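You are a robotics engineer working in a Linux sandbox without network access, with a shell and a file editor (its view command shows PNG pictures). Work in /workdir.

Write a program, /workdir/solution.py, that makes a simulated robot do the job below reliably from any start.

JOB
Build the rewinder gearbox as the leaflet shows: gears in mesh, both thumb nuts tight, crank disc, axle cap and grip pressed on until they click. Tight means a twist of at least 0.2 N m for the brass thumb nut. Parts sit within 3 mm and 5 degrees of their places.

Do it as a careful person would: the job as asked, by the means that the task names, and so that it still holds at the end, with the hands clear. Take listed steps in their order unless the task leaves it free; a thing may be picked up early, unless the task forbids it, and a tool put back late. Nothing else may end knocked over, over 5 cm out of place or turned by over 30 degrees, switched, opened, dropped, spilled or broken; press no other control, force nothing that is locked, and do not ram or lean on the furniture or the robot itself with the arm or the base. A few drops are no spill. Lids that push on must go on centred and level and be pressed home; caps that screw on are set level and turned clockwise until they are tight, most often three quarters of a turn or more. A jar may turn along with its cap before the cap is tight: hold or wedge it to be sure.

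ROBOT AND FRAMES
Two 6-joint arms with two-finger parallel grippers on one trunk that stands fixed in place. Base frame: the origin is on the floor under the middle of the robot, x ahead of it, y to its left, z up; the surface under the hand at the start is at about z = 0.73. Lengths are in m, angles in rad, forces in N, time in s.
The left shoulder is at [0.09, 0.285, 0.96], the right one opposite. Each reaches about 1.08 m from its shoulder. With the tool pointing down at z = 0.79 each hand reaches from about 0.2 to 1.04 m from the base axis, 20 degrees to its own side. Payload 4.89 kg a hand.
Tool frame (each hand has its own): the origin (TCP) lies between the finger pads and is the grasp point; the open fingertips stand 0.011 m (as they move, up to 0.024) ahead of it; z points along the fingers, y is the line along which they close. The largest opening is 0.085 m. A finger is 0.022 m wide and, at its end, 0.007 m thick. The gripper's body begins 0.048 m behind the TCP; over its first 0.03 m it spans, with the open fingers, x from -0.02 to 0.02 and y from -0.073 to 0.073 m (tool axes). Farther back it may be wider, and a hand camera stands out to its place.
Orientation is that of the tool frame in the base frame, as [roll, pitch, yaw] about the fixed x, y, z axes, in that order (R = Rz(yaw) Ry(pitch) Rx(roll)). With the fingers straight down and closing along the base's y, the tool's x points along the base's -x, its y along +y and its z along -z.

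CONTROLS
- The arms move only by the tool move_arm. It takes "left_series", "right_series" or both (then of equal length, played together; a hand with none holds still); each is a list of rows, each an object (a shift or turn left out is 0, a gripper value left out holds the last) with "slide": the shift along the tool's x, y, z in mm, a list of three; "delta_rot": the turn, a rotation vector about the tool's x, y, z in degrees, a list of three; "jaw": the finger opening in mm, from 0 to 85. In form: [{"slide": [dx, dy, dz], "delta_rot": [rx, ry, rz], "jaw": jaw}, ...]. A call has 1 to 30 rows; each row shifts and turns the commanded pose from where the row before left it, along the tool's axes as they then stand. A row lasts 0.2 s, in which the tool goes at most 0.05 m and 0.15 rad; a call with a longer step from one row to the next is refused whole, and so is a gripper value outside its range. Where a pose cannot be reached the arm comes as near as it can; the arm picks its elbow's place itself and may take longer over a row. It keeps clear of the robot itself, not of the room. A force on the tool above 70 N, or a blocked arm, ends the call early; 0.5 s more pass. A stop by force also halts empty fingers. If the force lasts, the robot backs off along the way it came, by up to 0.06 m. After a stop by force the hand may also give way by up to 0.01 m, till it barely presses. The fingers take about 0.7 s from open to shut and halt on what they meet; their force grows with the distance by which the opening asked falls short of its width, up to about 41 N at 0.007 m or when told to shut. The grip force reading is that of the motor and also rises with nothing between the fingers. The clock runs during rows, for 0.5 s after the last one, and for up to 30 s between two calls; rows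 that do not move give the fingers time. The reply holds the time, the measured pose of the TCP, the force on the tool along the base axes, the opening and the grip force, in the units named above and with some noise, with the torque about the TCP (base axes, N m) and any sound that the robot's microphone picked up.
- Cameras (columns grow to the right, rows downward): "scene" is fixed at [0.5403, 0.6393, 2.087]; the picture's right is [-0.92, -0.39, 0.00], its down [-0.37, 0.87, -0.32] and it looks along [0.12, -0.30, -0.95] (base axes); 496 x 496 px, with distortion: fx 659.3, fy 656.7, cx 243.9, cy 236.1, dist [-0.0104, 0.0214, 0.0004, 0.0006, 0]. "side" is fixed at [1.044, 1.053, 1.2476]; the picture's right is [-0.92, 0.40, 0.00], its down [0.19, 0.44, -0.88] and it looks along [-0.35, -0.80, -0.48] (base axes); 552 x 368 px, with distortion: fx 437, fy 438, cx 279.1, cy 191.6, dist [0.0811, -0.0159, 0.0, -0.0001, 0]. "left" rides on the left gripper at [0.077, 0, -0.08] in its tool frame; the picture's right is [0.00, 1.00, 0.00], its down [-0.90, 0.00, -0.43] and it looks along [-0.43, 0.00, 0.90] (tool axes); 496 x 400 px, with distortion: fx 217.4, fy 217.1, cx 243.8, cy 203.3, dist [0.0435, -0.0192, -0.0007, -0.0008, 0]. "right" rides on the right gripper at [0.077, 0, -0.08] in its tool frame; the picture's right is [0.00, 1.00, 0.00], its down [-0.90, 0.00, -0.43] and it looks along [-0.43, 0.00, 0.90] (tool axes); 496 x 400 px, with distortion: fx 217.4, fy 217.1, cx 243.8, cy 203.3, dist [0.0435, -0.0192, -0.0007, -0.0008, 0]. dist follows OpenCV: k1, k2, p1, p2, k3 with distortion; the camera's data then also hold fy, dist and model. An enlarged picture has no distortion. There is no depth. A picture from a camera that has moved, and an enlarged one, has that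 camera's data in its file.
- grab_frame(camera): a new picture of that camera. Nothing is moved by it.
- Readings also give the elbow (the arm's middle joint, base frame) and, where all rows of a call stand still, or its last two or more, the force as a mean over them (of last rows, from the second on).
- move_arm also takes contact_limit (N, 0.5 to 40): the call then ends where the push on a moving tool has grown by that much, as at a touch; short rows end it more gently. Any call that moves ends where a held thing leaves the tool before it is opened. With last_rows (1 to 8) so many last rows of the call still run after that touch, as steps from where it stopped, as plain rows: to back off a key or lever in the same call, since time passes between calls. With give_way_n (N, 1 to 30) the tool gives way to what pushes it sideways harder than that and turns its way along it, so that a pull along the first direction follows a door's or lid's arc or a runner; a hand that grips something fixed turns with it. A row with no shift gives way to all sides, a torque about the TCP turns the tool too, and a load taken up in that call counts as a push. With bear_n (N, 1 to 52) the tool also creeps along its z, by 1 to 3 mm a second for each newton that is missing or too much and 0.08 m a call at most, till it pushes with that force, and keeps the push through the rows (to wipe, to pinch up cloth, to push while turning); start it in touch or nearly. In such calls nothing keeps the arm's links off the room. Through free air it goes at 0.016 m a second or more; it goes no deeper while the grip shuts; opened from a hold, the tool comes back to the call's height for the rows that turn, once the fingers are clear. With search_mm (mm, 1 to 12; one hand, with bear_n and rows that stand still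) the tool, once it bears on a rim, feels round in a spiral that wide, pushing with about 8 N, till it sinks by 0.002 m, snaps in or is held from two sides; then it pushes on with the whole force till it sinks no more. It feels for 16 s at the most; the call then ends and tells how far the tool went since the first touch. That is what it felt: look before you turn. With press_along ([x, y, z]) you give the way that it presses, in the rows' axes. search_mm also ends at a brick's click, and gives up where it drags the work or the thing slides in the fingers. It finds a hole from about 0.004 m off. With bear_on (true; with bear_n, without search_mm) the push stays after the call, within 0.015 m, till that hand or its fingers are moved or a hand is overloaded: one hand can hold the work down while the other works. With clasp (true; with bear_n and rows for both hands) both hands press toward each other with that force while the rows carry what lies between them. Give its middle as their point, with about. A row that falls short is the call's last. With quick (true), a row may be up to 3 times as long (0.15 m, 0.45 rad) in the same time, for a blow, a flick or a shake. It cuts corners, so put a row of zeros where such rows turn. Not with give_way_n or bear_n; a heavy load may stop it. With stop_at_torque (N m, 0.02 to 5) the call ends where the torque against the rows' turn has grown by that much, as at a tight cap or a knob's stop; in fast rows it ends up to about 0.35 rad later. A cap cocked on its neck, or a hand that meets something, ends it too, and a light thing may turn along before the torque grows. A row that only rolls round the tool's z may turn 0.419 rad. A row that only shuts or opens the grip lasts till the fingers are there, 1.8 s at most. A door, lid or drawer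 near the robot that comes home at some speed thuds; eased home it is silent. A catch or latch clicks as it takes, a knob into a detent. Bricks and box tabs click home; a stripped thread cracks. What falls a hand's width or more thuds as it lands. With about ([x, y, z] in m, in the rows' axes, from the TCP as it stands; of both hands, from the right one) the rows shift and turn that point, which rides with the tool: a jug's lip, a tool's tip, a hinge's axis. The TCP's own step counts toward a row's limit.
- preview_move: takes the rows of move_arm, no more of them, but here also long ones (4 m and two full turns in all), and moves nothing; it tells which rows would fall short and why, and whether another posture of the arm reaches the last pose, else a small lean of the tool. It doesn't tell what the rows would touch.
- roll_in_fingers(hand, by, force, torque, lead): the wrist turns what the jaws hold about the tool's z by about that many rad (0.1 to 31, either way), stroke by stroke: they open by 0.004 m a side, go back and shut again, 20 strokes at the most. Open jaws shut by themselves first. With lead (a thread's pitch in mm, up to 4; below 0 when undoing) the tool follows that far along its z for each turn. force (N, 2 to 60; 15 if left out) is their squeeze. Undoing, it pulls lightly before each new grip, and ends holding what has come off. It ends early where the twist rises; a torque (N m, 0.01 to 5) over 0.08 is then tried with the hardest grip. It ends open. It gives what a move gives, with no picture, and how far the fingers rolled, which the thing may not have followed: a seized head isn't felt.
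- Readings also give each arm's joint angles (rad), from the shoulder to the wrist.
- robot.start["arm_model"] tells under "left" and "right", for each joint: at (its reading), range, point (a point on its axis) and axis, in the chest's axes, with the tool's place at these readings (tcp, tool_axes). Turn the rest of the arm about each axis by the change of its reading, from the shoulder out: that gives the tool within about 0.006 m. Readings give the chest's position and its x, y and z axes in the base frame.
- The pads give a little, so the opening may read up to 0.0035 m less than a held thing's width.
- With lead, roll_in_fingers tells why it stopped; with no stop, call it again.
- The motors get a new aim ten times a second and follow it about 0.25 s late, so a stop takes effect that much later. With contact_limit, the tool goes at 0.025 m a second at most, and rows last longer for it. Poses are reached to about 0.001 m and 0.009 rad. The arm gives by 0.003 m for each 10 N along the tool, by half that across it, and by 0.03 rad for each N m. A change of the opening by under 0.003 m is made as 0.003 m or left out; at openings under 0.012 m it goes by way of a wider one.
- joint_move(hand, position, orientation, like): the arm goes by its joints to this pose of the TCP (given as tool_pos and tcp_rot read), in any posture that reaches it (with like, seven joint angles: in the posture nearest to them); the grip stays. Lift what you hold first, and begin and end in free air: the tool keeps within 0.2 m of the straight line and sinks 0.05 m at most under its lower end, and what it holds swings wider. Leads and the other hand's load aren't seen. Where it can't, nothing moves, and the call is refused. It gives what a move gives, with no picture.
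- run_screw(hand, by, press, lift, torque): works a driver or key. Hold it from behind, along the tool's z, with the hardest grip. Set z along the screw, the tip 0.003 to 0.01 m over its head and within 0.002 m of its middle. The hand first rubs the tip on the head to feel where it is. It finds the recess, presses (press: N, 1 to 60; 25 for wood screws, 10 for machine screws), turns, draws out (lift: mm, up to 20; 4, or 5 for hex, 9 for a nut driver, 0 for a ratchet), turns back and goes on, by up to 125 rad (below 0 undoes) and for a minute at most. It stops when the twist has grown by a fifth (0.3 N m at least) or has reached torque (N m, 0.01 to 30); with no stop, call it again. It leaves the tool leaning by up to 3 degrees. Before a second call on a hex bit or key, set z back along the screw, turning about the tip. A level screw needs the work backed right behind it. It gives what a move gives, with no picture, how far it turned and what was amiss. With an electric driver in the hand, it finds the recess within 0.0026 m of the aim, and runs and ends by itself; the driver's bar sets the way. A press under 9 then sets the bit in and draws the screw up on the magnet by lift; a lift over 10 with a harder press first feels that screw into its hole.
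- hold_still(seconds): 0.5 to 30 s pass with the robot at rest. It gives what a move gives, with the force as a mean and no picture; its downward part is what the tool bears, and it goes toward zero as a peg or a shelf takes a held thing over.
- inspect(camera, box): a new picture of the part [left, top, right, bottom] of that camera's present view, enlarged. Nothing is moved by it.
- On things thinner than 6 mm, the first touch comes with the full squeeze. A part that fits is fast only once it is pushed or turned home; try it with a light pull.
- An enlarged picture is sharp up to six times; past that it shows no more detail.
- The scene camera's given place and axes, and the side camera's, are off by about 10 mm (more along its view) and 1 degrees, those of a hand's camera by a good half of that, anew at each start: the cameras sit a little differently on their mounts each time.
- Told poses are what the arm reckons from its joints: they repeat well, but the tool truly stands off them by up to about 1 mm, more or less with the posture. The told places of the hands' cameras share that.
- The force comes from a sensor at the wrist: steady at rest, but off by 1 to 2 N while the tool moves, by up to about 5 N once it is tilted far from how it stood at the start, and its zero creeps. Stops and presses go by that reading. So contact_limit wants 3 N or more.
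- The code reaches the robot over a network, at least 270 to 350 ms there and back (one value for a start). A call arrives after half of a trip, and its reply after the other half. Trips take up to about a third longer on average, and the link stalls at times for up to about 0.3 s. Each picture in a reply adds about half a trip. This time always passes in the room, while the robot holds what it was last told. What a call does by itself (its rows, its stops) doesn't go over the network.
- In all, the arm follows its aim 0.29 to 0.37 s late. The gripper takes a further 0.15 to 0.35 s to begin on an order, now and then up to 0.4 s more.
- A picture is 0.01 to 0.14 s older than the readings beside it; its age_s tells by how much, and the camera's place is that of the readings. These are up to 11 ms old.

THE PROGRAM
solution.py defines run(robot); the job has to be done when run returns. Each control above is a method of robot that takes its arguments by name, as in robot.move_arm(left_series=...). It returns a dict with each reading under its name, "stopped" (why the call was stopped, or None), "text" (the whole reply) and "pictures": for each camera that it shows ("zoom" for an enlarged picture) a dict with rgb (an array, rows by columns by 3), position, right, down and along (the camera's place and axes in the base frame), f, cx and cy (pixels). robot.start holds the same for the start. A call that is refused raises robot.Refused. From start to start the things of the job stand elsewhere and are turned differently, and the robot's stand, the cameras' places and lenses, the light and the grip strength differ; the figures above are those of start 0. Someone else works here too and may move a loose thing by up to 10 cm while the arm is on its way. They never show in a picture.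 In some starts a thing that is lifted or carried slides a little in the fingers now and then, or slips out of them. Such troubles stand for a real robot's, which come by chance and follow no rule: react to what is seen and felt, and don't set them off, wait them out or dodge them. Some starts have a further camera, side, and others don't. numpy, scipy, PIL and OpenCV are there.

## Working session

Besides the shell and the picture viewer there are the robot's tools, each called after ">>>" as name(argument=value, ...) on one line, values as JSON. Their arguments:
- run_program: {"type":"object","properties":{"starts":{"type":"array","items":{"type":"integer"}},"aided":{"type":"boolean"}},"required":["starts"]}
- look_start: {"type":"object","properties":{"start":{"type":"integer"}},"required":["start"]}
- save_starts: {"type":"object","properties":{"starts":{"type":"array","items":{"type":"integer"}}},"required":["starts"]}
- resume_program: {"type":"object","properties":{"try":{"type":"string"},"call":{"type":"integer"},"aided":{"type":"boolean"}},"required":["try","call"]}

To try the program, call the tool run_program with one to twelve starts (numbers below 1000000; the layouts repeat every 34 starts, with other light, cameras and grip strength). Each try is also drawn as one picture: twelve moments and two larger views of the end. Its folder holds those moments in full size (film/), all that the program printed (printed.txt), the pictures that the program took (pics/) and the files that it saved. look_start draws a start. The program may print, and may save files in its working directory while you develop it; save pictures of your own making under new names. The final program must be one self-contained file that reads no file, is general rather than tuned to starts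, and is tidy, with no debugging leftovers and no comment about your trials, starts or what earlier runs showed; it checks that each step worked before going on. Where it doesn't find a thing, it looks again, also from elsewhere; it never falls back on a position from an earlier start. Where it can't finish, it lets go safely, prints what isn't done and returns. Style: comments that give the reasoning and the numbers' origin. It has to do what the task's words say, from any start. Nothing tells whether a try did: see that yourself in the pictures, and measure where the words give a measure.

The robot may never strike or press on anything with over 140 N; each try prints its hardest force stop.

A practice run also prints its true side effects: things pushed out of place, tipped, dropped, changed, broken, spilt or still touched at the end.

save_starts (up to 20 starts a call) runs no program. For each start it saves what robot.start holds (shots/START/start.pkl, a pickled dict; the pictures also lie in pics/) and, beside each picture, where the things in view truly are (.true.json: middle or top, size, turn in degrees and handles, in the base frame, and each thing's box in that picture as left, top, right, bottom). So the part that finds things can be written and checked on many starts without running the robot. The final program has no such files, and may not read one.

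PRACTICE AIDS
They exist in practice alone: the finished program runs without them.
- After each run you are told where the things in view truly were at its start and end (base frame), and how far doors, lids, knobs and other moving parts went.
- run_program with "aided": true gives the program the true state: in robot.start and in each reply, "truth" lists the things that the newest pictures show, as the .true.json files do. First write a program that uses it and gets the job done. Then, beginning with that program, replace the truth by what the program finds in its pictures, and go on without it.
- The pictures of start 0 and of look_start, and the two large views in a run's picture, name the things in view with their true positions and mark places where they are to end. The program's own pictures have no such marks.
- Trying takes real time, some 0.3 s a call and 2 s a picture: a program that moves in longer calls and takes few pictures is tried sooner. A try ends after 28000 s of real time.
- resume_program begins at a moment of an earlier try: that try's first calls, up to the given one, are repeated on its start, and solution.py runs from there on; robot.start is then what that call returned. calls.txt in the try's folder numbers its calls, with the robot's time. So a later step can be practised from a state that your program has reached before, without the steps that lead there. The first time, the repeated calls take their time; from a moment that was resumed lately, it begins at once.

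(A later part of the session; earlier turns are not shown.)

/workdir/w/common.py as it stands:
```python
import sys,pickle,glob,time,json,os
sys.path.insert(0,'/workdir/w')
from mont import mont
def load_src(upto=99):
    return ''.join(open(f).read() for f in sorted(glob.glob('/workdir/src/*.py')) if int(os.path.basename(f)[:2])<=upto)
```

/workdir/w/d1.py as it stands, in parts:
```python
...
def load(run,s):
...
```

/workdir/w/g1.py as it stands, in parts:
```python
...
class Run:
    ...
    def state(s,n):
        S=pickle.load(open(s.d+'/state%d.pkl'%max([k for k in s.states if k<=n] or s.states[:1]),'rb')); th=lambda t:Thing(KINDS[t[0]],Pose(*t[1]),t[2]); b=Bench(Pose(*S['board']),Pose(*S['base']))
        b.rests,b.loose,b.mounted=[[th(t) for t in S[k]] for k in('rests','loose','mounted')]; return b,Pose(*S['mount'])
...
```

```bash
cd /workdir && cat src/90_builder.py
```

```text
# ---------------------------------------------------------------------------
# Building the gearbox
# ---------------------------------------------------------------------------

HOVER = 5 * MM     # a part's foot over the tip of its pin while it is lined up
SEATED = 2.5 * MM  # the job allows 3 mm; a gear that rests tooth on tooth is 6 mm high
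TIGHT = 0.2        # N m, from the job's words
PITCH = 1.0        # mm, of the studs' M6 thread
TRIES = 6          # for each step

# The leaflet's steps in its order.
STEPS = (Seat(RED, PINS[0], foot=9, tip=55),
         Seat(SHORT, PINS[1], foot=9, tip=55),
         Seat(YELLOW, PINS[1], foot=18, tip=55),
         Seat(MEDIUM, PINS[2], foot=9, tip=55),
         Seat(GREEN, PINS[2], foot=27, tip=55),
         Seat(TALL, PINS[3], foot=9, tip=70),
         Seat(BLUE, PINS[3], foot=36, tip=70),
         *(Seat(PILLAR, x, foot=8, tip=62) for x in STUDS),
         Seat(BRIDGE, 0, foot=46, tip=70, mouth=62),
         *(Seat(NUT, x, foot=52, tip=62, stop=58) for x in STUDS),
         Seat(DISC, PINS[3], foot=53.5, tip=70, mouth=63, stop=55.5),
         Seat(CAP, PINS[3], foot=63.5, tip=70, stop=65.5),
         Seat(GRIP, CRANK, foot=9.5, tip=28.5, stop=11, bearer=DISC))


class Builder(Handler):
    def track_crank(self):
        """The disc turns with the gears; its crank pin shows how far. Returns whether that was under 20 degrees."""
        disc = self.bench.built(DISC)
        views, weights = [self.close_look(disc, 6 * MM)], stiff((0.15, 0.15, 0.3), (0.1, 0.1, 30))
        ways = [disc.pose.R @ R for R in spins(5)]
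        guess = search(views, DISC, ways, disc.middle, 0, disc.pose.p[2] + PLUS_MINUS * MM)[0]
        fit = best(refine(views, DISC, Pose(disc.pose.p, R), (1.5, 0.8, 0.5, 0.3), weights)
                   for R in (disc.pose.R, guess.R))
        before, disc.pose = disc.pose, levelled(Pose(disc.pose.p, fit.pose.R))
        return angle_between(before.R[:, 0], disc.pose.R[:, 0]) < 20 * DEG

    def line_up(self, seat):
        """Bring the load's foot over its pin, by what the camera shows of both. Returns the height to let go at."""
        bench, arm = self.bench, self.arm
        for _ in range(3):
            plan = plan_seating(bench, seat, self.load.pose, self.grasp.width)
            if not plan:
                self.set_down()
                raise Trouble(f'no room to put the {seat.kind.name} on')
            _, seated, lift = plan
            # It may hang lower than it did, so it arrives 12 mm higher than it is lined up.
            upright = Pose(self.load.pose.p, swing(self.load.pose.axis, -UP) @ self.load.pose.R)
            self.travel(seated.shifted(UP * (seat.rise + HOVER + 12 * MM)) @ upright.inverse())
            if self.base_stands() and (seat.bearer is BASE or self.track_crank()):
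                break
        else:
            raise Trouble('the base is not where it seemed')
        # Each move lands some 0.3 mm off by chance, so the corrections are averaged over three stations.
        for count, above in enumerate(np.array([8, 4, 0]) * MM, 1):
            part = self.measure_load()
            if not part or angle_between(self.load.pose.axis, -UP) > 6 * DEG:
                self.set_down()
                raise Trouble(f'the {seat.kind.name} has shifted in the fingers')
            goal = seat.pose(bench).shifted(UP * (seat.rise + HOVER + above))
            off = goal.p - part.p
            if np.linalg.norm(off[:2]) < 1.5 * MM:
                off[:2] /= count
            # One view tells a lean to about a degree; less than that is left alone.
            righted = swing(part.axis, UP) if angle_between(part.axis, UP) > 2 * DEG else np.eye(3)
            spin = 0 if seat.kind.round else wrap(bearing(goal.R[:, 0]) - bearing(part.R[:, 0]))
            arm.move(arm.aim.turned(turn(UP * spin) @ righted, part.p).shifted(off), step=0.008)
        return lift

    def lower(self, seat):
        """Thread the load on its pin and take it down as far as it goes."""
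        arm = self.arm
        for _ in range(2):
            lift = self.line_up(seat)
            free, bottom = arm.force, arm.aim.p[2] - seat.rise - HOVER

            def down():
                arm.feel(UP * min(bottom + lift - 0.5 * MM - arm.aim.p[2], -0.5 * MM), TOUCH, 2 * MM)
                return arm.aim.p[2] - bottom

            height = down()
            if height > seat.entered:
                arm.play([arm.aim] * 2, bear_n=5, search_mm=4)
                height = arm.aim.p[2] - bottom
            if height < seat.entered:
                break
            arm.move(arm.aim.shifted(UP * (seat.rise + HOVER + 8 * MM - height)), step=0.008)
        else:
            self.set_down()
            raise Trouble(f'the {seat.kind.name} does not go on its pin')
        # It stops short where it binds, or where tooth meets tooth: ease it, turn it by a part of a tooth, go on.
        for twist in (5, 5, -15, -5, 12.5):
            if height < lift + seat.rest + SEATED:
                break
            # The arm yields 0.15 mm to each newton across the tool.
            give = np.clip((arm.force - free) * (1, 1, 0) * 0.15 * MM, -MM, MM)
            eased = arm.aim.shifted(give + UP * 1.5 * MM)
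            arm.move(eased, eased.turned(turn(UP * twist * DEG * bool(seat.kind.teeth)), seat.pose(self.bench).p))
            height = down()
        return height

    def put_on(self, seat):
        for _ in range(4):
            if self.load or in_reach(self.bench.base.pose, 4 * MM):
                break
            self.bring_base_near()
        if self.load and self.load.kind is not seat.kind:
            self.set_down()
        if not self.load:
            self.fetch(seat)
        self.arm.heard = ''
        self.lower(seat)
        if seat.kind is NUT:
            # Half a turn takes up the thread while the nut is still held square.
            self.load, centred_tool = None, self.arm.aim
            self.arm.roll(np.pi, PITCH, TIGHT)
            self.arm.move(centred_tool)
        else:
            self.let_go(8 * MM)
        self.back_out()

    def inspect_seat(self, seat):
        """The pose in which a close look finds the part on its pin, or None if two looks from two sides don't."""
        bench, kind, rays = self.bench, seat.kind, [UP]
        # The pin holds the part in place, but the crank pin can swing aside.
        swing_mm = 0.2 if seat.bearer is BASE else 2
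        for _ in range(2):
            self.travel(self.eye.viewpoint(bench, Thing(kind, seat.pose(bench)), rays))
            if not self.base_stands():
                self.travel(self.eye.viewpoint(bench, Thing(kind, seat.pose(bench)), rays))
            pose = seat.pose(bench)
            span = np.vstack([pose(kind.corners), pose(kind.corners + UP * seat.rise / 2)])
            views = [self.eye.zoom(span, 5 * MM, self.screens(Thing(kind, pose)))]
            rays.append(views[0].camera.p - pose.p)
            ways = [pose.R @ R for R in (spins(10) if kind is DISC else [np.eye(3)])]
            guess = search(views, kind, ways, pose(kind.middle), 2 * int(swing_mm) * MM,
                           pose.p[2] + np.array([-2 * MM, seat.rise]))[0]
            fit = best(refine(views, kind, start, (1.5, 0.8, 0.5, 0.3), stiff((0.2, swing_mm, 9), (1, 1, 9), pose.R))
                       for coarse in (guess, pose.shifted(UP * seat.rest / 2)) for start in phases(kind, coarse))
            if fit.share > 0.45 and fit.colour > 0.1:
                return fit.pose
        return None

    def is_on(self, seat, within):
        """Look whether the part is on its pin, at most within over its seat. One that sits higher counts as loose."""
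        bench, kind = self.bench, seat.kind
        del bench.mounted[STEPS.index(seat):]
        pose = self.inspect_seat(seat)
        if not pose:
            return False
        bench.loose = [t for t in bench.loose if t.kind is not kind or (t.sure and not self.over_base(t.middle))]
        if seat.bearer is DISC:
            disc = bench.built(DISC)
            disc.pose = Pose(disc.pose.p, turn(UP * bearing(pose.p - disc.pose.p)))
        home = seat.pose(bench)
        if (pose(kind.corners) - home(kind.corners))[:, 2].max() > within + SEATED:
            bench.loose.append(Thing(kind, pose))
            return False
        home = home.shifted(UP * within)
        bench.mounted.append(Thing(kind, levelled(Pose(home.p, pose.R)) if kind is DISC else home))
        return True

    def reach_over(self, seat, height, opening, gap):
        """Bring the upright hand over the mounted part. Returns the tool's pose with the fingertips at height on it.

        The tips are those at the gap to which the fingers will shut.
        """
        bench, part = self.bench, self.bench.mounted[-1]
        for _ in range(3):
            tools = [Pose(seat.pose(bench).p + UP * (height + fingertip(gap)), pointing(bearing(part.pose.R[:, 0]) + a))
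                     for a in np.arange(0, 360, 15) * DEG]
            tools = [tool for tool in tools if Posture(tool.shifted(UP * 20 * MM)).possible(0.002)]
            if not tools:
                raise Trouble(f'the {seat.kind.name} is out of reach')
            # The camera sees most of the base when the fingers close across it.
            tool = max(tools, key=lambda t: min(bench.room(t.shifted(UP * 3 * MM), opening) / MM, 1.5)
                       + abs(t.R[:, 1] @ bench.base.pose.R[:, 1]) - 0.1 * Posture(t).roll ** 2)
            self.travel(tool.shifted(UP * 20 * MM), opening)
            before = seat.pose(bench)
            if self.base_stands():
                tool = tool.shifted(seat.pose(bench).p - before.p)
                self.arm.move(tool.shifted(UP * 15 * MM))
                return tool
        raise Trouble('the base is not where it seemed')

    def twist_home(self):
        """Shut on the nut and turn on. Returns the highest torque that it stood.

        The pads slip at 0.2 to 0.4 N m, by how they lie on the nut's 16 facets, so they go over a whole one.
        """
        arm, torques = self.arm, []
        free, opening = arm.moment[2], arm.opening
        arm.set_jaw(0)
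        while len(torques) < 9 and (len(torques) < 2 or TIGHT / 3 < max(torques) < 2 * TIGHT):
            arm.play([arm.aim @ Pose(R=turn(UP * 3 * DEG))])
            torques.append(arm.moment[2] - free)
        arm.set_jaw(opening)
        return max(torques)

    def tighten(self, seat):
        """Run the nut down, some six turns, and make it tight with a quarter to spare."""
        arm, width = self.arm, NUT.holds[0, 0]
        # The fingertips stay 5.5 mm over the bridge, since each call follows the thread down by up to 3 mm.
        tool = self.reach_over(seat, 5.5 * MM, width + 12 * MM, width)
        if arm.feel(tool.p - arm.aim.p, TOUCH) > MM:
            raise Trouble('the fingers do not get round the thumb nut')
        torque = 0
        for _ in range(5):
            arm.roll(31 if torque < TIGHT / 2 else 3, PITCH, 1.5 * TIGHT)
            arm.move(tool, jaw=width + 12 * MM)
            torque = max(torque, self.twist_home())
            if torque > 1.25 * TIGHT:
                return
        if torque < TIGHT:
            raise Trouble('the thumb nut does not get tight')

    def press(self, seat):
        """Push the part home with the fingertips, a little harder each time, till it is heard to snap in."""
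        arm = self.arm
        # On the disc the fingers stand either side of the axle; a push fit takes 45 N at the most.
        top, gap = (DISC.drums[0, 4], 18 * MM) if seat.kind is DISC else (seat.kind.height, 0.0)
        tool = self.reach_over(seat, top, gap, gap)
        if arm.feel(tool.p - UP * 2 * MM - arm.aim.p, TOUCH, 2 * MM) > seat.rest + 7 * MM:
            raise Trouble(f'the fingers do not get to the {seat.kind.name}')
        for force in (12, 20, 28, 36, 44, 52):
            arm.play([arm.aim] * 8, bear_n=force)
            if 'snap' in arm.heard or 'click' in arm.heard:
                return
        raise Trouble(f'the {seat.kind.name} did not click')

    def step(self, seat):
        """One try at a step of the leaflet. After a setback, a look tells how far the step has got."""
        if self.load or not (self.setbacks and self.is_on(seat, seat.rest)):
            self.put_on(seat)
            if not self.is_on(seat, seat.rest):
                raise Trouble(f'the {seat.kind.name} is not on its seat')
        if seat.rest:
            (self.tighten if seat.kind is NUT else self.press)(seat)
            self.arm.move(self.arm.aim.shifted(UP * 15 * MM), step=0.008)
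            if not self.is_on(seat, 0.0):
                raise Trouble(f'the {seat.kind.name} is not home')

    def recover(self):
        """After a trouble: feel whether the load is still there, and get the hand into free air."""
        arm = self.arm
        arm.rest()
        # Fingers that have lost a part shut on nothing, or on its pin.
        if self.load and abs(arm.opening - self.grasp.shut) > 3 * MM:
            self.note_fall(self.let_go(8 * MM))
        elif not self.load:
            arm.set_jaw(min(arm.opening + 8 * MM, OPEN))
        if self.bench and self.room(arm.aim, arm.opening) < 10 * MM:
            self.back_out()

    def persist(self, action, *arguments):
        """Try till it works. Returns None, or the last trouble."""
        self.setbacks, trouble = 0, None
        for _ in range(TRIES):
            try:
                if trouble:
                    self.recover()
                action(*arguments)
                return None
            except (Trouble, self.robot.Refused) as error:
                self.setbacks, trouble = self.setbacks + 1, error
        return trouble

    def withdraw(self):
        """Leave the hand empty and clear. A part that finds no place is lowered by feel where it is."""
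        if self.load and self.setbacks < 2:
            self.set_down()
        elif self.load:
            self.arm.feel(UP * (self.bench.table - self.underside(self.arm.aim)), TOUCH)
            self.let_go(12 * MM)
            self.back_out()
        if self.bench:
            self.travel(HUB)


def run(robot):
    builder = Builder(robot)
    trouble, left = builder.persist(builder.survey), list(STEPS)
    while left and not trouble:
        trouble = builder.persist(builder.step, left[0])
        if not trouble:
            del left[0]
    if trouble:
        builder.persist(builder.recover)
        print(f'Stopped: {trouble}. Not done: ' + ', '.join(seat.kind.name for seat in left) + '.')
    if builder.persist(builder.withdraw):
        print('The hand could not be drawn clear.')
    elif not trouble:
        print('The gearbox is built.')
```

```bash
cd /workdir && cat x/dev.py x/r1.py w/g1.py w/mk.py x/p0.py; ls runs | tail -12; nproc; free -g
```

```text
# ---- development harness (never part of the final file) ----
import pickle,time,copyreg,traceback,os,sys
np.set_printoptions(precision=2,suppress=True,linewidth=200)
KINDS={k.name:k for k in (BASE,BRIDGE,RED,YELLOW,GREEN,BLUE,SHORT,MEDIUM,TALL,PILLAR,NUT,DISC,CAP,GRIP,BOARD,LEAFLET,RESTS)}
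LOG=open('log.txt','w'); SHOT=[0]
class Spy:
    def __init__(s,r): s.r=r; s.start=r.start; s.n=0; s.Refused=r.Refused; s.clock=r.start.get('clock',0); s.truth=r.start.get('truth')
    def __getattr__(s,name):
        f=getattr(s.r,name)
        def call(**k):
            d=f(**k); s.n+=1; s.clock=d.get('clock',s.clock); s.truth=d.get('truth',s.truth)
            extra=[l for l in d['text'].split('\n') if l and not l.startswith(('left_','right_','chest','clock','truth','left joints','right joints','stopped'))] if name!='inspect' else []
            if (d.get('stopped') and 'as much as was asked' not in d['stopped']) or extra: log('   ~',name,{a:b for a,b in k.items() if 'series' not in a},d.get('stopped'),extra)
            return d
        return call
SPY=[None]
def log(*a):
    print('%d %.0fs'%(SPY[0].n,SPY[0].clock),*a,file=LOG,flush=True)
def draw(views,shape,pose,tag):
    ims=[]
    for v in views:
        im=cv2.resize(v.rgb[...,::-1],None,fx=1,fy=1).copy()
        for u in outline(v,shape,pose,0.001 if shape.extent<0.1 else 0.002)[1]:
            x,y=np.round(u).astype(int)
            if 0<=x<im.shape[1] and 0<=y<im.shape[0]: im[y:y+2,x:x+2]=(255,255,0) if shape.tint not in('blue','green') else (0,255,255)
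        ims.append(cv2.copyMakeBorder(im,0,max(0,400-im.shape[0]),0,0,0)[:400])
    os.makedirs('ov',exist_ok=True); cv2.imwrite('ov/%04d_%s.jpg'%(SPY[0].n,tag),np.hstack(ims))
FITS=[]
_refine=refine
def refine(views,shape,pose,*a,**k):
    f=_refine(views,shape,pose,*a,**k); FITS.append((views,shape,f)); del FITS[:-60]; return f
def bestfit(kind):
    c=[x for x in FITS if x[1] is kind and x[0] is FITS[-1][0]] or FITS[-1:]; return max(c,key=lambda x:x[2].score)
def hook(cls,name,after=None,before=None):
    f=getattr(cls,name)
    def g(self,*a,**k):
        st=before(self,*a) if before else None
        try: r=f(self,*a,**k)
        except Trouble as e:
            if not hasattr(e,'seen'): e.seen=1; log('TROUBLE in',name,e); ERR.append(str(e)[:40])
            raise
        if after: after(self,r,st,*a)
        return r
    setattr(cls,name,g)
ERR=[]
def a_exam(w,r,st,t):
    v,k,f=FITS[-1]; log('examine',k.name,'sure' if t.sure else 'GONE','%.2f/%.2f'%(f.share,f.colour),f.pose(k.middle)*1e3,'tilt %.0f low %.1f'%(angle_between(f.pose.axis,UP)/DEG,lowest(k,f.pose)*1e3-730)); draw(v,k,f.pose,'ex')
def a_pick(w,r,st,t,g):
    v,k,f=FITS[-1]; log('pick',k.name,r,'%.2f'%f.share,'shift',(f.pose(k.middle)-st)*1e3,'tilt %.0f lean %.0f w %.1f/%.1f'%(angle_between(g.tool.axis,-UP)/DEG,g.lean/DEG,g.width*1e3,w.arm.opening*1e3),w.load and w.load.pose.p*1e3); draw(v,k,f.pose,'pick')
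    if not r: ERR.append('pick '+k.name)
def a_load(w,r,st):
    v,k,f=bestfit(w.load.kind); log('  load','%.2f'%f.share,w.load.pose.p*1e3,'axis',w.load.pose.axis[:2]/DEG,'at',r and w.bench.base.pose.local(r.p)*1e3, '' if k.round or not r else 'yaw %.2f'%(wrap(bearing(r.R[:,0])-bearing(w.bench.base.pose.R[:,0]))/DEG)); draw(v,k,f.pose,'load')
def a_track(w,r,st):
    v,k,f=bestfit(FITS[-1][1]); log('  base',r,'%.2f'%f.share,len(v),st.local(f.pose.p)*1e3,turn_vector(st.R.T@f.pose.R)/DEG); draw(v,k,f.pose,'base')
def a_seat(w,r,st,seat):
    v,k,f=bestfit(seat.kind); log('seat',k.name,bool(r),'%.2f/%.2f'%(f.share,f.colour),seat.pose(w.bench).local(f.pose.p)*1e3,'tilt %.1f'%(angle_between(f.pose.axis,UP)/DEG)); draw(v,k,f.pose,'seat')
hook(Surveyor,'examine',a_exam); hook(Handler,'pick',a_pick,lambda w,t,g:t.middle); hook(Handler,'measure_load',a_load); hook(Surveyor,'track_base',a_track,lambda w:w.bench.base.pose)
hook(Builder,'inspect_seat',a_seat); hook(Builder,'lower',lambda w,r,st,seat:log('lower',seat.kind.name,'%.1f'%(r*1e3)))
hook(Handler,'set_down',lambda w,r,st:log('set down',w.bench.loose[-1].middle*1e3,'tilt %.0f'%(w.bench.loose[-1].tilt/DEG)))
hook(Arm,'feel',lambda a,r,st,shift,*x:log('  feel %.1f left %.1f'%(np.linalg.norm(shift)*1e3,r*1e3),'dF',a.force-st),lambda a,*x:a.force)
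hook(Builder,'step'); hook(Surveyor,'travel'); hook(Surveyor,'looks_from_afar',lambda *a:log('AFAR')); hook(Surveyor,'looks_from_above',lambda *a:log('ABOVE'))
_go=Arm.go
def go(a,*goals,**k):
    try: return _go(a,*goals,**k)
    except Trouble:
        P=Posture(goals[-1]); log('go failed',goals[-1].p*1e3,goals[-1].axis,'off',(a.pose.p-goals[-1].p)*1e3,turn_vector(a.pose.R@goals[-1].R.T)/DEG,'stretch %.3f roll %.2f in %.2f'%(P.stretch,P.roll,P.inward)); raise
Arm.go=go
pk=lambda P:(P.p,P.R)
def save(w,i,tag=''):
    th=lambda t:(t.kind.name,pk(t.pose),t.sure,[(v.rgb,pk(v.camera),v.f,v.centre,pk(v.told)) for v in t.views] if i==0 else [])
    b=w.bench; pickle.dump(dict(n=SPY[0].n,i=i,board=pk(b.board.pose),base=pk(b.base.pose),rests=[th(t) for t in b.rests],loose=[th(t) for t in b.loose],mounted=[th(t) for t in b.mounted],mount=pk(w.eye.mount),scene=pk(w.scene_error),aim=pk(w.arm.aim),
      load=w.load and th(w.load),grasp=w.grasp and (w.grasp.width,w.grasp.opening,w.grasp.lean),held=w.grasp and pk(w.grasp.held)),open('state%d.pkl'%SPY[0].n,'wb')); log('=== STEP',i,tag,'state%d'%SPY[0].n)
def restore(robot,path):
    S=pickle.load(open(path,'rb')); robot.start=dict(robot.start); robot.start['pictures']=pickle.load(open('/workdir/shots/0/start.pkl','rb'))['pictures']
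    if 'left_tool_pos' not in robot.start: robot.start.update({k:v for k,v in robot.hold_still(seconds=0.5).items() if k!='pictures'})
    w=Builder(robot); th=lambda t:Thing(KINDS[t[0]],Pose(*t[1]),t[2]); b=w.bench=Bench(Pose(*S['board']),Pose(*S['base']))
    b.rests,b.loose,b.mounted=[[th(t) for t in S[k]] for k in('rests','loose','mounted')]; w.eye.mount=Pose(*S['mount']); w.scene_error=Pose(*S['scene']); w.arm.aim=Pose(*S['aim'])
    for t,se in zip(b.mounted,STEPS[:12]): t.pose=se.pose(b)
    if S['load'] : w.load=th(S['load']); w.grasp=Grasp(None,*S['grasp'],0); w.grasp.held=Pose(*S['held']); w.grasp.shut=w.arm.opening
    robot.n+=S['n']; return w,S['i']
_sv=Surveyor.scene_views
def scene_views(w):
    whole,tiles=_sv(w); pickle.dump([(cv2.imencode('.png',v.rgb)[1],pk(v.told),v.f,v.centre) for v in [whole]+tiles],open('scene%d.pkl'%SPY[0].n,'wb')); return whole,tiles
Surveyor.scene_views=scene_views
hook(Surveyor,'measure_mount',lambda w,r,st:log('mount',r,'guess',st.p*1e3,'%.0f'%(bearing(st.R[:,0])/DEG),'got',w.bench.base.pose.p*1e3),lambda w:w.bench.base.pose)

hook(Builder,'twist_home',lambda w,r,st:log('  borne %.2f'%r)); hook(Builder,'recover',lambda w,r,st:log('recovered, load',bool(w.load)))
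hook(Builder,'press',lambda w,r,st,seat:log('pressed',w.arm.force,w.bench.base.pose.local(w.arm.pose.p)*1e3,'w %.1f'%(w.arm.opening*1e3)))
hook(Handler,'bring_base_near',lambda w,r,st:log('base near',(w.bench.base.pose.p-st.p)*1e3),lambda w:w.bench.base.pose)
def a_sight(w,r,st):
    if 1:
        v,k,f=bestfit(DISC); log('  disc %.2f yaw %.1f'%(f.share,wrap(bearing(f.pose.R[:,0])-bearing(w.bench.base.pose.R[:,0]))/DEG)); draw(v,k,f.pose,'disc')
hook(Builder,'track_crank',a_sight)
_persist=Builder.persist
def persist(w,action,*a):
    if a: save(w,STEPS.index(a[0]),a[0].kind.name)
    return _persist(w,action,*a)
Builder.persist=persist
_run=run
_step=Builder.step
def step(w,seat):
    if NEG and not w.setbacks: w.inspect_seat(seat); log('NEGATIVE')
    return _step(w,seat)
Builder.step=step
NEG=True
def run(robot):
    robot=SPY[0]=Spy(robot)
    try: _run(robot)
    except Exception as e:
        log(traceback.format_exc()); print(repr(e))
    log('END'); print(ERR)
from common import *
import re
exec(load_src(90)); exec(open('w/viz.py').read())
KINDS={k.name:k for k in (BASE,BRIDGE,RED,YELLOW,GREEN,BLUE,SHORT,MEDIUM,TALL,PILLAR,NUT,DISC,CAP,GRIP,BOARD,LEAFLET,RESTS)}
np.set_printoptions(precision=2,suppress=True,linewidth=200)
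class Run:
    def __init__(s,name):
        s.d='/workdir/runs/'+name; calls=[l.split() for l in open(s.d+'/calls.txt') if l[0].isdigit()]
        ins=[int(c[0]) for c in calls if c[-1]=='inspect']; pics=sorted(glob.glob(s.d+'/pics/*_zoom.json'),key=lambda f:int(os.path.basename(f).split('_')[0]))
        s.pic=dict(zip(ins[::-1],pics[::-1])); s.states=sorted(int(re.findall(r'state(\d+)',f)[0]) for f in glob.glob(s.d+'/state*.pkl'))
        s.log=open(s.d+'/log.txt').read().split('\n')
    def state(s,n):
        S=pickle.load(open(s.d+'/state%d.pkl'%max([k for k in s.states if k<=n] or s.states[:1]),'rb')); th=lambda t:Thing(KINDS[t[0]],Pose(*t[1]),t[2]); b=Bench(Pose(*S['board']),Pose(*S['base']))
        b.rests,b.loose,b.mounted=[[th(t) for t in S[k]] for k in('rests','loose','mounted')]; return b,Pose(*S['mount'])
    def view(s,n,mount,opening=40):
        j=json.load(open(s.pic[n])); j['rgb']=cv2.imread(s.pic[n][:-4]+'png')[...,::-1].copy(); v=view_of(j); v.camera=v.told@mount; v.screens=[(hand_shape(opening),tool_of(v))]; v.age=j['age_s']; return v
if __name__=='__main__':
    r=Run('025_start28'); b,m=r.state(623); print(len(r.pic)); ims=[]
    for n in (623,624,625):
        v=r.view(n,m,37); print(b.base.pose.local(v.camera.p)*1e3,b.base.pose.R.T@v.camera.axis,v.f,v.centre,v.age); ims.append(overlay(v,[(b.gearbox(),b.base.pose)],1))
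    mont(ims,3,1,'/tmp/m.png')
import sys; sys.path.insert(0,'/workdir/w')
from common import load_src
s=load_src(int(sys.argv[1]))+''.join('\n\n'+open(f).read() for f in sys.argv[2:])
compile(s,'solution.py','exec'); open('/workdir/solution.py','w').write(s)
def tr(w,names):
    T=w.robot.truth; T=T['things'] if isinstance(T,dict) else T
    return ' '.join('%s %s %d'%(t['name'][-5:],np.round(w.bench.base.pose.local(t['centre'])*1e3).astype(int),t['yaw']) for t in T or [] if any(n in t['name'] for n in names) and w.over_base(np.array(t['centre'])))
def st(w,tag,names=('nut','base')):
    arm=w.arm; log(tag,'tcp',w.bench.base.pose.local(arm.pose.p)*1e3,'head %.0f'%(tilt_and_heading(arm.pose.R)[1]/DEG),'F',arm.force,'M',arm.moment,'w %.1f'%(arm.opening*1e3),tr(w,names))
019_start13
020_start13
021_start13
022_start13
023_start13
024_start13
025_start0
025_start1
025_start21
025_start25
025_start28
025_start4
2
               total        used        free      shared  buff/cache   available
Mem:               3           0           3           0           0           3
Swap:              0           0           0
```

```bash
cd /workdir && cat > /tmp/a.py <<'E'
import pickle,glob,re,numpy as np
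for s in (28,1,0):
    out=[]
    for f in sorted(glob.glob(f'runs/025_start{s}/state*.pkl'),key=lambda f:int(re.findall(r'state(\d+)',f)[0])):
        S=pickle.load(open(f,'rb')); R=S['base'][1]; out.append('%d:%.0e'%(S['i'],abs(R.T@R-np.eye(3)).max()))
    print(s,out)
E
python3 /tmp/a.py; sed -n 1,200p runs/025_start1/log.txt | cut -c1-170
```

```text
28 ['0:7e-19', '1:2e-15', '2:3e-14', '3:5e-13', '4:8e-12', '5:1e-10', '6:2e-09', '7:3e-08', '8:5e-07', '9:8e-06', '10:1e-04', '11:8e-03']
1 ['0:2e-16', '1:3e-03', '2:5e-02']
0 ['0:2e-16', '1:7e-15', '2:1e-13', '3:2e-12', '4:3e-11', '5:5e-10', '6:8e-09', '7:1e-07', '8:2e-06', '9:3e-05', '10:9e-03']
45 71s mount True guess [909.35  88.94 742.  ] -135 got [907.29  82.41 740.8 ]
45 71s === STEP 0 red gear state45
48 87s   base True 0.74 2 [-0.08  0.09  0.4 ] [-0.01 -0.01  0.03]
52 93s   base True 0.70 2 [ 0.33 -0.48  0.29] [ 0.05  0.02 -0.03]
53 93s seat red gear False 0.04/0.00 [-0.01  0.   46.9 ] tilt 0.0
53 93s NEGATIVE
57 96s   base True 0.76 3 [ 0.07  0.17 -0.96] [ 0.11 -0.01  0.04]
60 110s   feel 39.8 left 0.0 dF [ 0.9 -0.7  0. ]
62 113s pick medium spacer True 0.46 shift [-0.23  1.33 -0.03] tilt 0 lean -0 w 14.0/14.0 [ 0.49 -0.   25.51]
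64 122s   feel 26.5 left 1.4 dF [0.3 0.3 0.9]
66 125s set down [748.17 -26.56 749.82] tilt 0
66 125s base near [ 0.07 -0.17 -0.96]
70 128s   base True 0.70 3 [-0.04  0.2   1.53] [ 0.01  0.02 -0.01]
70 128s TROUBLE in travel no clear way
72 134s recovered, load False
76 136s   base True 0.75 3 [-0.34 -0.03 -0.04] [ 0.02  0.03 -0.01]
80 140s   base True 0.71 2 [-0.01 -0.24 -0.02] [-0.02  0.02 -0.08]
81 140s seat red gear False 0.03/0.00 [ 0.   -0.01 40.02] tilt 0.0
85 144s   base True 0.70 3 [0.19 0.34 0.13] [0.02 0.01 0.08]
87 155s   feel 40.1 left 0.0 dF [-0.1  0.4  0.2]
89 160s    ~ move_arm {} stopped in row 8 (left hand): the held thing left the tool; the commanded pose is now the measured one []
89 160s TROUBLE in bring_base_near stopped in row 8 (left hand): the held thing left the tool; the commanded pose is now the measured one
92 168s   feel 70.9 left 0.0 dF [ 0.1  0.1 -0.3]
92 168s recovered, load False
97 172s   base True 0.77 3 [ 9.83 -5.16 -0.14] [0.02 0.07 4.56]
103 178s   base True 0.64 3 [-0.01 -0.24 -0.38] [-0.12  0.    0.04]
104 178s seat red gear False 0.02/0.00 [ 0.01  0.   -0.48] tilt 0.0
108 182s   base True 0.80 3 [ 0.45  0.57 -0.69] [ 0.03  0.01 -0.08]
108 182s TROUBLE in travel no clear way
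110 188s recovered, load False
114 190s   base True 0.77 3 [-0.4  -0.23  1.09] [-0.01  0.06  0.02]
119 194s   base True 0.71 3 [-0.3   0.09 -0.16] [0.1  0.06 0.03]
120 194s seat red gear False 0.02/0.00 [ 0.01 -0.   -0.71] tilt 0.0
124 198s   base True 0.80 3 [ 0.27  0.03 -0.71] [ 0.06 -0.02  0.  ]
124 198s TROUBLE in travel no clear way
126 204s recovered, load False
130 207s   base True 0.77 3 [-0.04 -0.25  0.77] [-0.    0.06  0.01]
135 211s   base True 0.71 3 [-0.08  0.12 -0.1 ] [ 0.1   0.07 -0.05]
136 211s seat red gear False 0.03/0.00 [ 0.02 -0.02  0.03] tilt 0.1
140 215s   base True 0.78 3 [ 0.04  0.21 -0.71] [ 0.04 -0.01  0.04]
142 227s   feel 40.0 left 0.0 dF [ 0.3 -0.1  1.4]
146 239s   feel 72.3 left 0.0 dF [ 0.2  0.3 -0.6]
150 240s   base True 0.78 3 [-0.94  0.75 -0.39] [ 0.07 -0.02  0.02]
150 240s base near [-28.48  -3.78  -1.1 ]
154 247s examine bridge sure 0.87/0.71 [815.31 153.26 752.86] tilt 6 low 18.3
158 253s examine medium spacer sure 0.90/0.42 [791.58 264.12 738.  ] tilt 0 low -1.0
162 268s examine blue gear sure 0.63/0.96 [870.33 336.91 742.81] tilt 0 low -0.7
166 276s examine thumb nut sure 0.76/0.89 [736.68 226.96 736.03] tilt 0 low -0.3
170 285s examine tall spacer sure 0.83/0.33 [926.78 320.21 754.76] tilt 0 low 11.3
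174 299s examine red gear sure 0.61/0.97 [1015.85  384.76  759.23] tilt 0 low 11.2
178 309s examine green gear sure 0.57/0.94 [1101.25  323.28  749.83] tilt 0 low 11.3
182 320s examine yellow gear sure 0.65/0.95 [1067.27  107.2   755.09] tilt 0 low 11.6
186 331s examine short spacer sure 0.85/0.48 [751.85 -29.04 745.74] tilt 0 low 11.2
190 347s examine crank disc sure 0.75/0.98 [637.87  36.75 754.89] tilt 0 low 11.2
194 359s examine axle cap sure 0.78/0.84 [590.96 -80.69 748.73] tilt 0 low 12.2
200 377s examine thumb nut sure 0.73/0.94 [ 702.11 -205.92  747.73] tilt 0 low 11.4
204 386s examine grip sure 0.66/0.86 [803.39 -96.33 747.51] tilt 90 low 11.0
208 395s examine pillar sure 0.70/0.63 [ 851.72 -144.92  760.17] tilt 0 low 11.2
212 401s examine pillar sure 0.72/0.64 [ 798.07 -231.21  747.85] tilt 0 low -1.2
215 415s   feel 39.8 left 0.0 dF [-0.1 -0.4  0. ]
217 418s pick red gear True 0.64 shift [0.04 0.02 0.27] tilt 23 lean 22 w 11.8/11.9 [11.55  0.   41.06]
220 430s   feel 26.5 left 3.7 dF [-0.4  0.1  0.1]
222 434s set down [705.31 -98.56 758.89] tilt 0
226 438s examine red gear sure 0.59/0.95 [706.   -97.59 759.22] tilt 0 low 11.2
229 454s   feel 40.0 left 0.0 dF [-0.3  0.1  0.6]
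231 458s pick red gear True 0.67 shift [ 0.05 -0.26  0.18] tilt 0 lean 0 w 11.8/11.9 [-0.45  0.   44.88]
236 466s   base True 0.82 3 [ 0.16 -0.17 -0.05] [ 0.06  0.03 -0.05]
237 466s   load 0.62 [-0.3   0.25 44.87] axis [-0.52  0.09] at [-52.03  -0.42  71.51] 
239 470s   load 0.62 [-0.37  0.34 44.84] axis [-0.45  0.02] at [-51.21   0.38  68.53] 
241 472s   load 0.60 [-0.32  0.36 44.89] axis [-0.4   0.17] at [-51.67  -0.45  64.11] 
243 480s   feel 51.5 left 0.0 dF [-0.9  0.7  3.8]
243 480s lower red gear -0.5
245 485s   feel 50.4 left 0.0 dF [-0.1 -0.2 -0.8]
248 487s   base True 0.54 2 [ 0.25  0.73 -0.47] [-0.08 -0.01  0.  ]
249 487s seat red gear True 0.59/0.98 [-0.16  0.15  0.51] tilt 0.7
249 487s === STEP 1 short spacer state249
252 492s   base True 0.71 2 [-0.02 -0.07 -0.12] [-0.09 -0.03 -0.03]
257 497s   base True 0.58 3 [ 0.11 -0.87  0.86] [0.02 0.1  0.2 ]
258 497s seat short spacer False 0.37/0.00 [-0.02 -0.03  1.45] tilt 0.1
258 497s NEGATIVE
261 509s   feel 39.9 left 0.0 dF [-0.4  0.   0.7]
263 513s pick short spacer True 0.87 shift [ 0.09 -0.02 -0.02] tilt 0 lean 0 w 14.0/13.6 [ 0.11  0.   27.36]
267 518s   base True 0.74 3 [-0.22  0.3   0.12] [ 0.06  0.04 -0.05]
268 518s   load 0.61 [-0.34  0.09 27.  ] axis [-0.32 -0.11] at [-16.63  -0.08  71.12] 
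270 521s   load 0.68 [ 0.26  0.44 27.13] axis [-5.6  -0.14] at [-17.31  -0.24  66.97] 
272 523s   load 0.60 [-0.3   0.07 27.06] axis [ 0.1  -0.06] at [-17.15  -0.05  63.44] 
274 531s   feel 45.5 left 0.0 dF [ 0.  -0.1  0.7]
274 531s lower short spacer 5.5
276 537s   feel 61.4 left 0.0 dF [-0.3 -0.3 -1.2]
279 540s   base True 0.63 2 [-0.08 -0.03 -0.53] [-0.08 -0.07  0.04]
280 540s seat short spacer True 0.86/0.48 [0.12 0.01 0.33] tilt 0.3
280 540s === STEP 2 yellow gear state280
283 543s   base True 0.57 2 [ 0.13  0.63 -0.3 ] [-0.1   0.    0.04]
287 548s   base False 0.45 2 [ 0.36 -0.56  0.03] [ 0.01 -0.03  0.03]
291 552s   base False 0.32 3 [-27.66  -0.14  -0.31] [ 0.   -0.04 -0.39]
295 557s   base False 0.25 3 [-16.16   0.13  -0.14] [-0.01  0.02  0.1 ]
314 566s AFAR
318 585s   base False 0.20 3 [23.57 -2.85  0.03] [ 0.01 -0.    1.64]
322 590s   base False 0.07 3 [-0.02 -0.04 -0.01] [-0.   -0.    0.06]
322 590s TROUBLE in inspect_seat no place to look at the base from
324 596s recovered, load False
324 596s TROUBLE in inspect_seat no place to look at the yellow gear from
326 600s recovered, load False
326 600s TROUBLE in inspect_seat no place to look at the yellow gear from
328 604s recovered, load False
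328 604s TROUBLE in inspect_seat no place to look at the yellow gear from
330 608s recovered, load False
330 608s TROUBLE in inspect_seat no place to look at the yellow gear from
332 612s recovered, load False
332 612s TROUBLE in inspect_seat no place to look at the yellow gear from
334 616s recovered, load False
334 616s TROUBLE in travel no clear way
336 620s recovered, load False
336 620s TROUBLE in travel no clear way
338 624s recovered, load False
338 624s TROUBLE in travel no clear way
340 627s recovered, load False
340 627s TROUBLE in travel no clear way
342 630s recovered, load False
342 630s TROUBLE in travel no clear way
344 633s recovered, load False
344 633s TROUBLE in travel no clear way
344 633s END
```

```bash
cd /workdir && for s in 0 4 21 25 28; do echo "--- $s"; awk '/STEP 9/{f=1} /STEP 10/{f=0} f' runs/025_start$s/log.txt | grep -v NEG | cut -c1-150 | tail -n +4 | head -24; done
```

```text
--- 0
439 770s seat bridge False 0.16/0.24 [-0.    0.    2.11] tilt 0.0
442 779s   feel 40.1 left 0.0 dF [ 0.4 -0.4 -0.2]
444 783s pick bridge True 0.90 shift [ 0.21  0.1  -0.04] tilt 0 lean 0 w 28.0/27.9 [-0.31 -0.   20.58]
448 786s   base True 0.75 3 [-0.84 -0.54 -1.25] [0.01 0.04 0.02]
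449 786s   load 0.84 [-0.24 -0.19 20.64] axis [-0.37 -0.  ] at [ 1.09  0.72 88.7 ] yaw -0.05
451 790s   load 0.80 [-0.28 -0.18 20.6 ] axis [-0.34  0.  ] at [-0.21  0.29 82.82] yaw -0.05
453 792s   load 0.84 [-0.26 -0.22 20.62] axis [-0.33 -0.01] at [-0.11  0.27 79.2 ] yaw -0.04
455 797s   feel 29.5 left 7.7 dF [ 0.5 -0.2  0.8]
457 800s   feel 9.1 left 7.3 dF [-0.8 -0.7  1.2]
459 804s   feel 8.7 left 7.5 dF [ 0.  -0.7  0.4]
461 807s   feel 8.9 left 7.1 dF [-1.  -0.6  1.8]
463 811s   feel 8.5 left 6.5 dF [-0.8  0.1  1.6]
465 814s   feel 7.8 left 2.5 dF [-0.1  0.1  2.9]
465 814s lower bridge 2.0
467 819s   feel 34.0 left 0.0 dF [ 1.1 -0.7 -1.4]
471 821s   base False 0.41 3 [ 0.42 -0.09  1.07] [-0.02  0.03 -0.09]
475 826s   base True 0.55 3 [-0.36  0.12 -0.64] [-0.03  0.02 -0.05]
477 830s seat bridge True 0.83/0.85 [0.03 0.07 2.01] tilt 0.4
477 830s TROUBLE in step the bridge is not on its seat
479 834s recovered, load False
483 836s   base True 0.49 3 [-0.23  0.04  0.43] [-0.    0.05 -0.01]
484 836s seat bridge True 0.80/0.97 [ 0.01 -0.    2.09] tilt 0.2
--- 4
446 801s seat bridge False 0.28/0.27 [-0.01 -0.02  0.9 ] tilt 0.1
449 809s   feel 39.9 left 0.0 dF [-1.1  0.   0.2]
451 812s pick bridge True 0.86 shift [-0.24 -0.11 -0.08] tilt 0 lean 0 w 28.0/27.9 [ 0.01  0.   19.85]
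455 816s   base True 0.88 3 [-0.18 -0.14 -0.36] [0.   0.03 0.08]
456 816s   load 0.83 [-0.05 -0.15 19.8 ] axis [0.01 0.02] at [ 0.29  0.54 87.17] yaw 0.10
458 819s   load 0.81 [-0.07 -0.16 19.79] axis [0.04 0.05] at [ 0.08 -0.57 82.87] yaw -0.37
460 821s   load 0.85 [-0.1  -0.16 19.76] axis [0.04 0.04] at [ 0.15  0.63 78.73] yaw 0.13
462 827s   feel 29.5 left 5.8 dF [-0.9  0.3  1.5]
464 830s   feel 7.2 left 0.0 dF [-0.5 -1.1  2.9]
464 830s lower bridge -0.5
466 835s   feel 36.8 left 0.0 dF [ 0.2  0.5 -1.1]
470 837s   base True 0.56 3 [ 0.01 -0.03  0.55] [-0.03  0.04 -0.09]
471 837s seat bridge True 0.84/0.87 [ 0.02 -0.02  0.23] tilt 0.1
--- 21
474 890s seat bridge False 0.14/0.15 [ 0.03 -0.03  2.27] tilt 0.1
477 898s   feel 39.9 left 0.0 dF [-0.4  0.2  0.5]
479 902s pick bridge True 0.88 shift [ 0.15 -0.02  0.06] tilt 0 lean 0 w 28.0/28.0 [ 0.15 -0.   20.01]
483 905s   base True 0.83 3 [-0.21 -0.12 -0.46] [0.   0.02 0.05]
484 905s   load 0.82 [ 0.04 -0.14 19.92] axis [ 0.1  -0.01] at [ 1.06  0.25 87.64] yaw -0.08
486 909s   load 0.81 [ 0.04 -0.14 19.91] axis [ 0.09 -0.  ] at [-0.23  0.08 83.36] yaw -0.06
488 911s   load 0.82 [-0.03 -0.16 19.86] axis [-0.01  0.04] at [-0.41  0.41 78.89] yaw -0.07
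490 916s   feel 29.5 left 7.8 dF [0.  0.  0.7]
492 920s   feel 9.3 left 7.9 dF [ 0.3 -0.1  1.3]
494 924s   feel 8.0 left 6.5 dF [-1.2  2.   2.2]
496 927s   feel 8.0 left 7.2 dF [-0.1  0.4  0.7]
498 930s   feel 8.8 left 5.4 dF [-0.5 -0.7  0.3]
500 934s   feel 6.9 left 5.8 dF [0.3 0.7 0.1]
500 934s lower bridge 5.3
502 938s   feel 31.4 left 0.0 dF [-0.8  0.  -0.2]
506 940s   base True 0.59 3 [ 0.44 -0.02  0.64] [-0.04  0.04 -0.07]
507 940s seat bridge True 0.80/0.59 [-0.11 -0.15  3.1 ] tilt 1.5
507 940s TROUBLE in step the bridge is not on its seat
509 946s recovered, load False
513 948s   base True 0.75 3 [-0.01  0.08  0.12] [-0.01  0.05 -0.02]
514 948s seat bridge True 0.82/0.43 [-0.02  0.01  1.78] tilt 0.2
--- 25
464 855s seat bridge False 0.15/0.10 [-0.   -0.    0.85] tilt 0.1
467 867s   feel 39.9 left 0.0 dF [-0.3  0.3  0.1]
469 870s pick bridge True 0.86 shift [ 0.18  0.41 -0.09] tilt 0 lean 0 w 28.0/28.0 [ 0.84  0.   20.14]
473 874s   base True 0.77 3 [-0.9   0.21 -0.45] [-0.    0.02  0.16]
474 874s   load 0.78 [ 1.18 -0.33 20.37] axis [-0.38  0.02] at [ 1.18  0.29 86.88] yaw -0.10
476 878s   load 0.80 [ 1.17 -0.29 20.36] axis [-0.34  0.02] at [-0.43  0.22 82.98] yaw -0.10
478 880s   load 0.78 [ 1.13 -0.29 20.33] axis [-0.39  0.02] at [-0.41  0.43 79.11] yaw -0.11
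480 884s   feel 29.5 left 15.9 dF [-0.4 -1.   0.2]
481 889s    ~ move_arm {'bear_n': 5, 'search_mm': 4} stopped in row 2 (left hand): it sank and bears again, or is held from two sides; the commanded p
483 892s   feel 5.4 left 3.7 dF [-1.1  0.1  2.8]
485 896s   feel 5.1 left 3.5 dF [-0.2  0.4  1.4]
487 900s   feel 4.9 left 2.6 dF [-0.7 -0.3  0.5]
487 900s lower bridge 2.1
489 904s   feel 34.3 left 0.0 dF [ 0.1 -0.5 -1.3]
493 906s   base True 0.62 3 [0.31 0.   0.52] [-0.02  0.03 -0.1 ]
494 906s seat bridge True 0.81/0.72 [ 0.02  0.01 -0.11] tilt 0.3
--- 28
479 856s seat bridge False 0.10/0.20 [0.01 0.01 0.62] tilt 0.1
482 865s   feel 40.2 left 0.0 dF [-1.  -0.4  0.3]
484 869s pick bridge True 0.81 shift [-0.04  0.39  0.18] tilt 0 lean 0 w 28.0/27.9 [ 0.15  0.   20.4 ]
488 872s   base True 0.83 3 [-0.34 -0.06 -0.41] [0.   0.02 0.05]
489 872s   load 0.76 [ 0.65  0.01 20.75] axis [-0.11  0.02] at [ 0.92  0.58 86.68] yaw -0.06
491 876s   load 0.74 [ 0.69 -0.04 20.77] axis [-0.1   0.02] at [-0.17 -0.24 82.75] yaw -0.06
493 878s   load 0.73 [ 0.67 -0.04 20.76] axis [-0.14  0.01] at [-0.17 -0.11 79.16] yaw -0.08
495 884s   feel 29.5 left 0.0 dF [ 0.3 -0.5  3.3]
495 884s lower bridge -0.5
497 888s   feel 35.9 left 0.0 dF [ 0.3  0.1 -0.6]
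501 891s   base True 0.62 3 [ 0.05 -0.05  0.43] [-0.01  0.04 -0.  ]
502 891s seat bridge True 0.76/0.81 [-0.03 -0.09 -0.38] tilt 0.4
```

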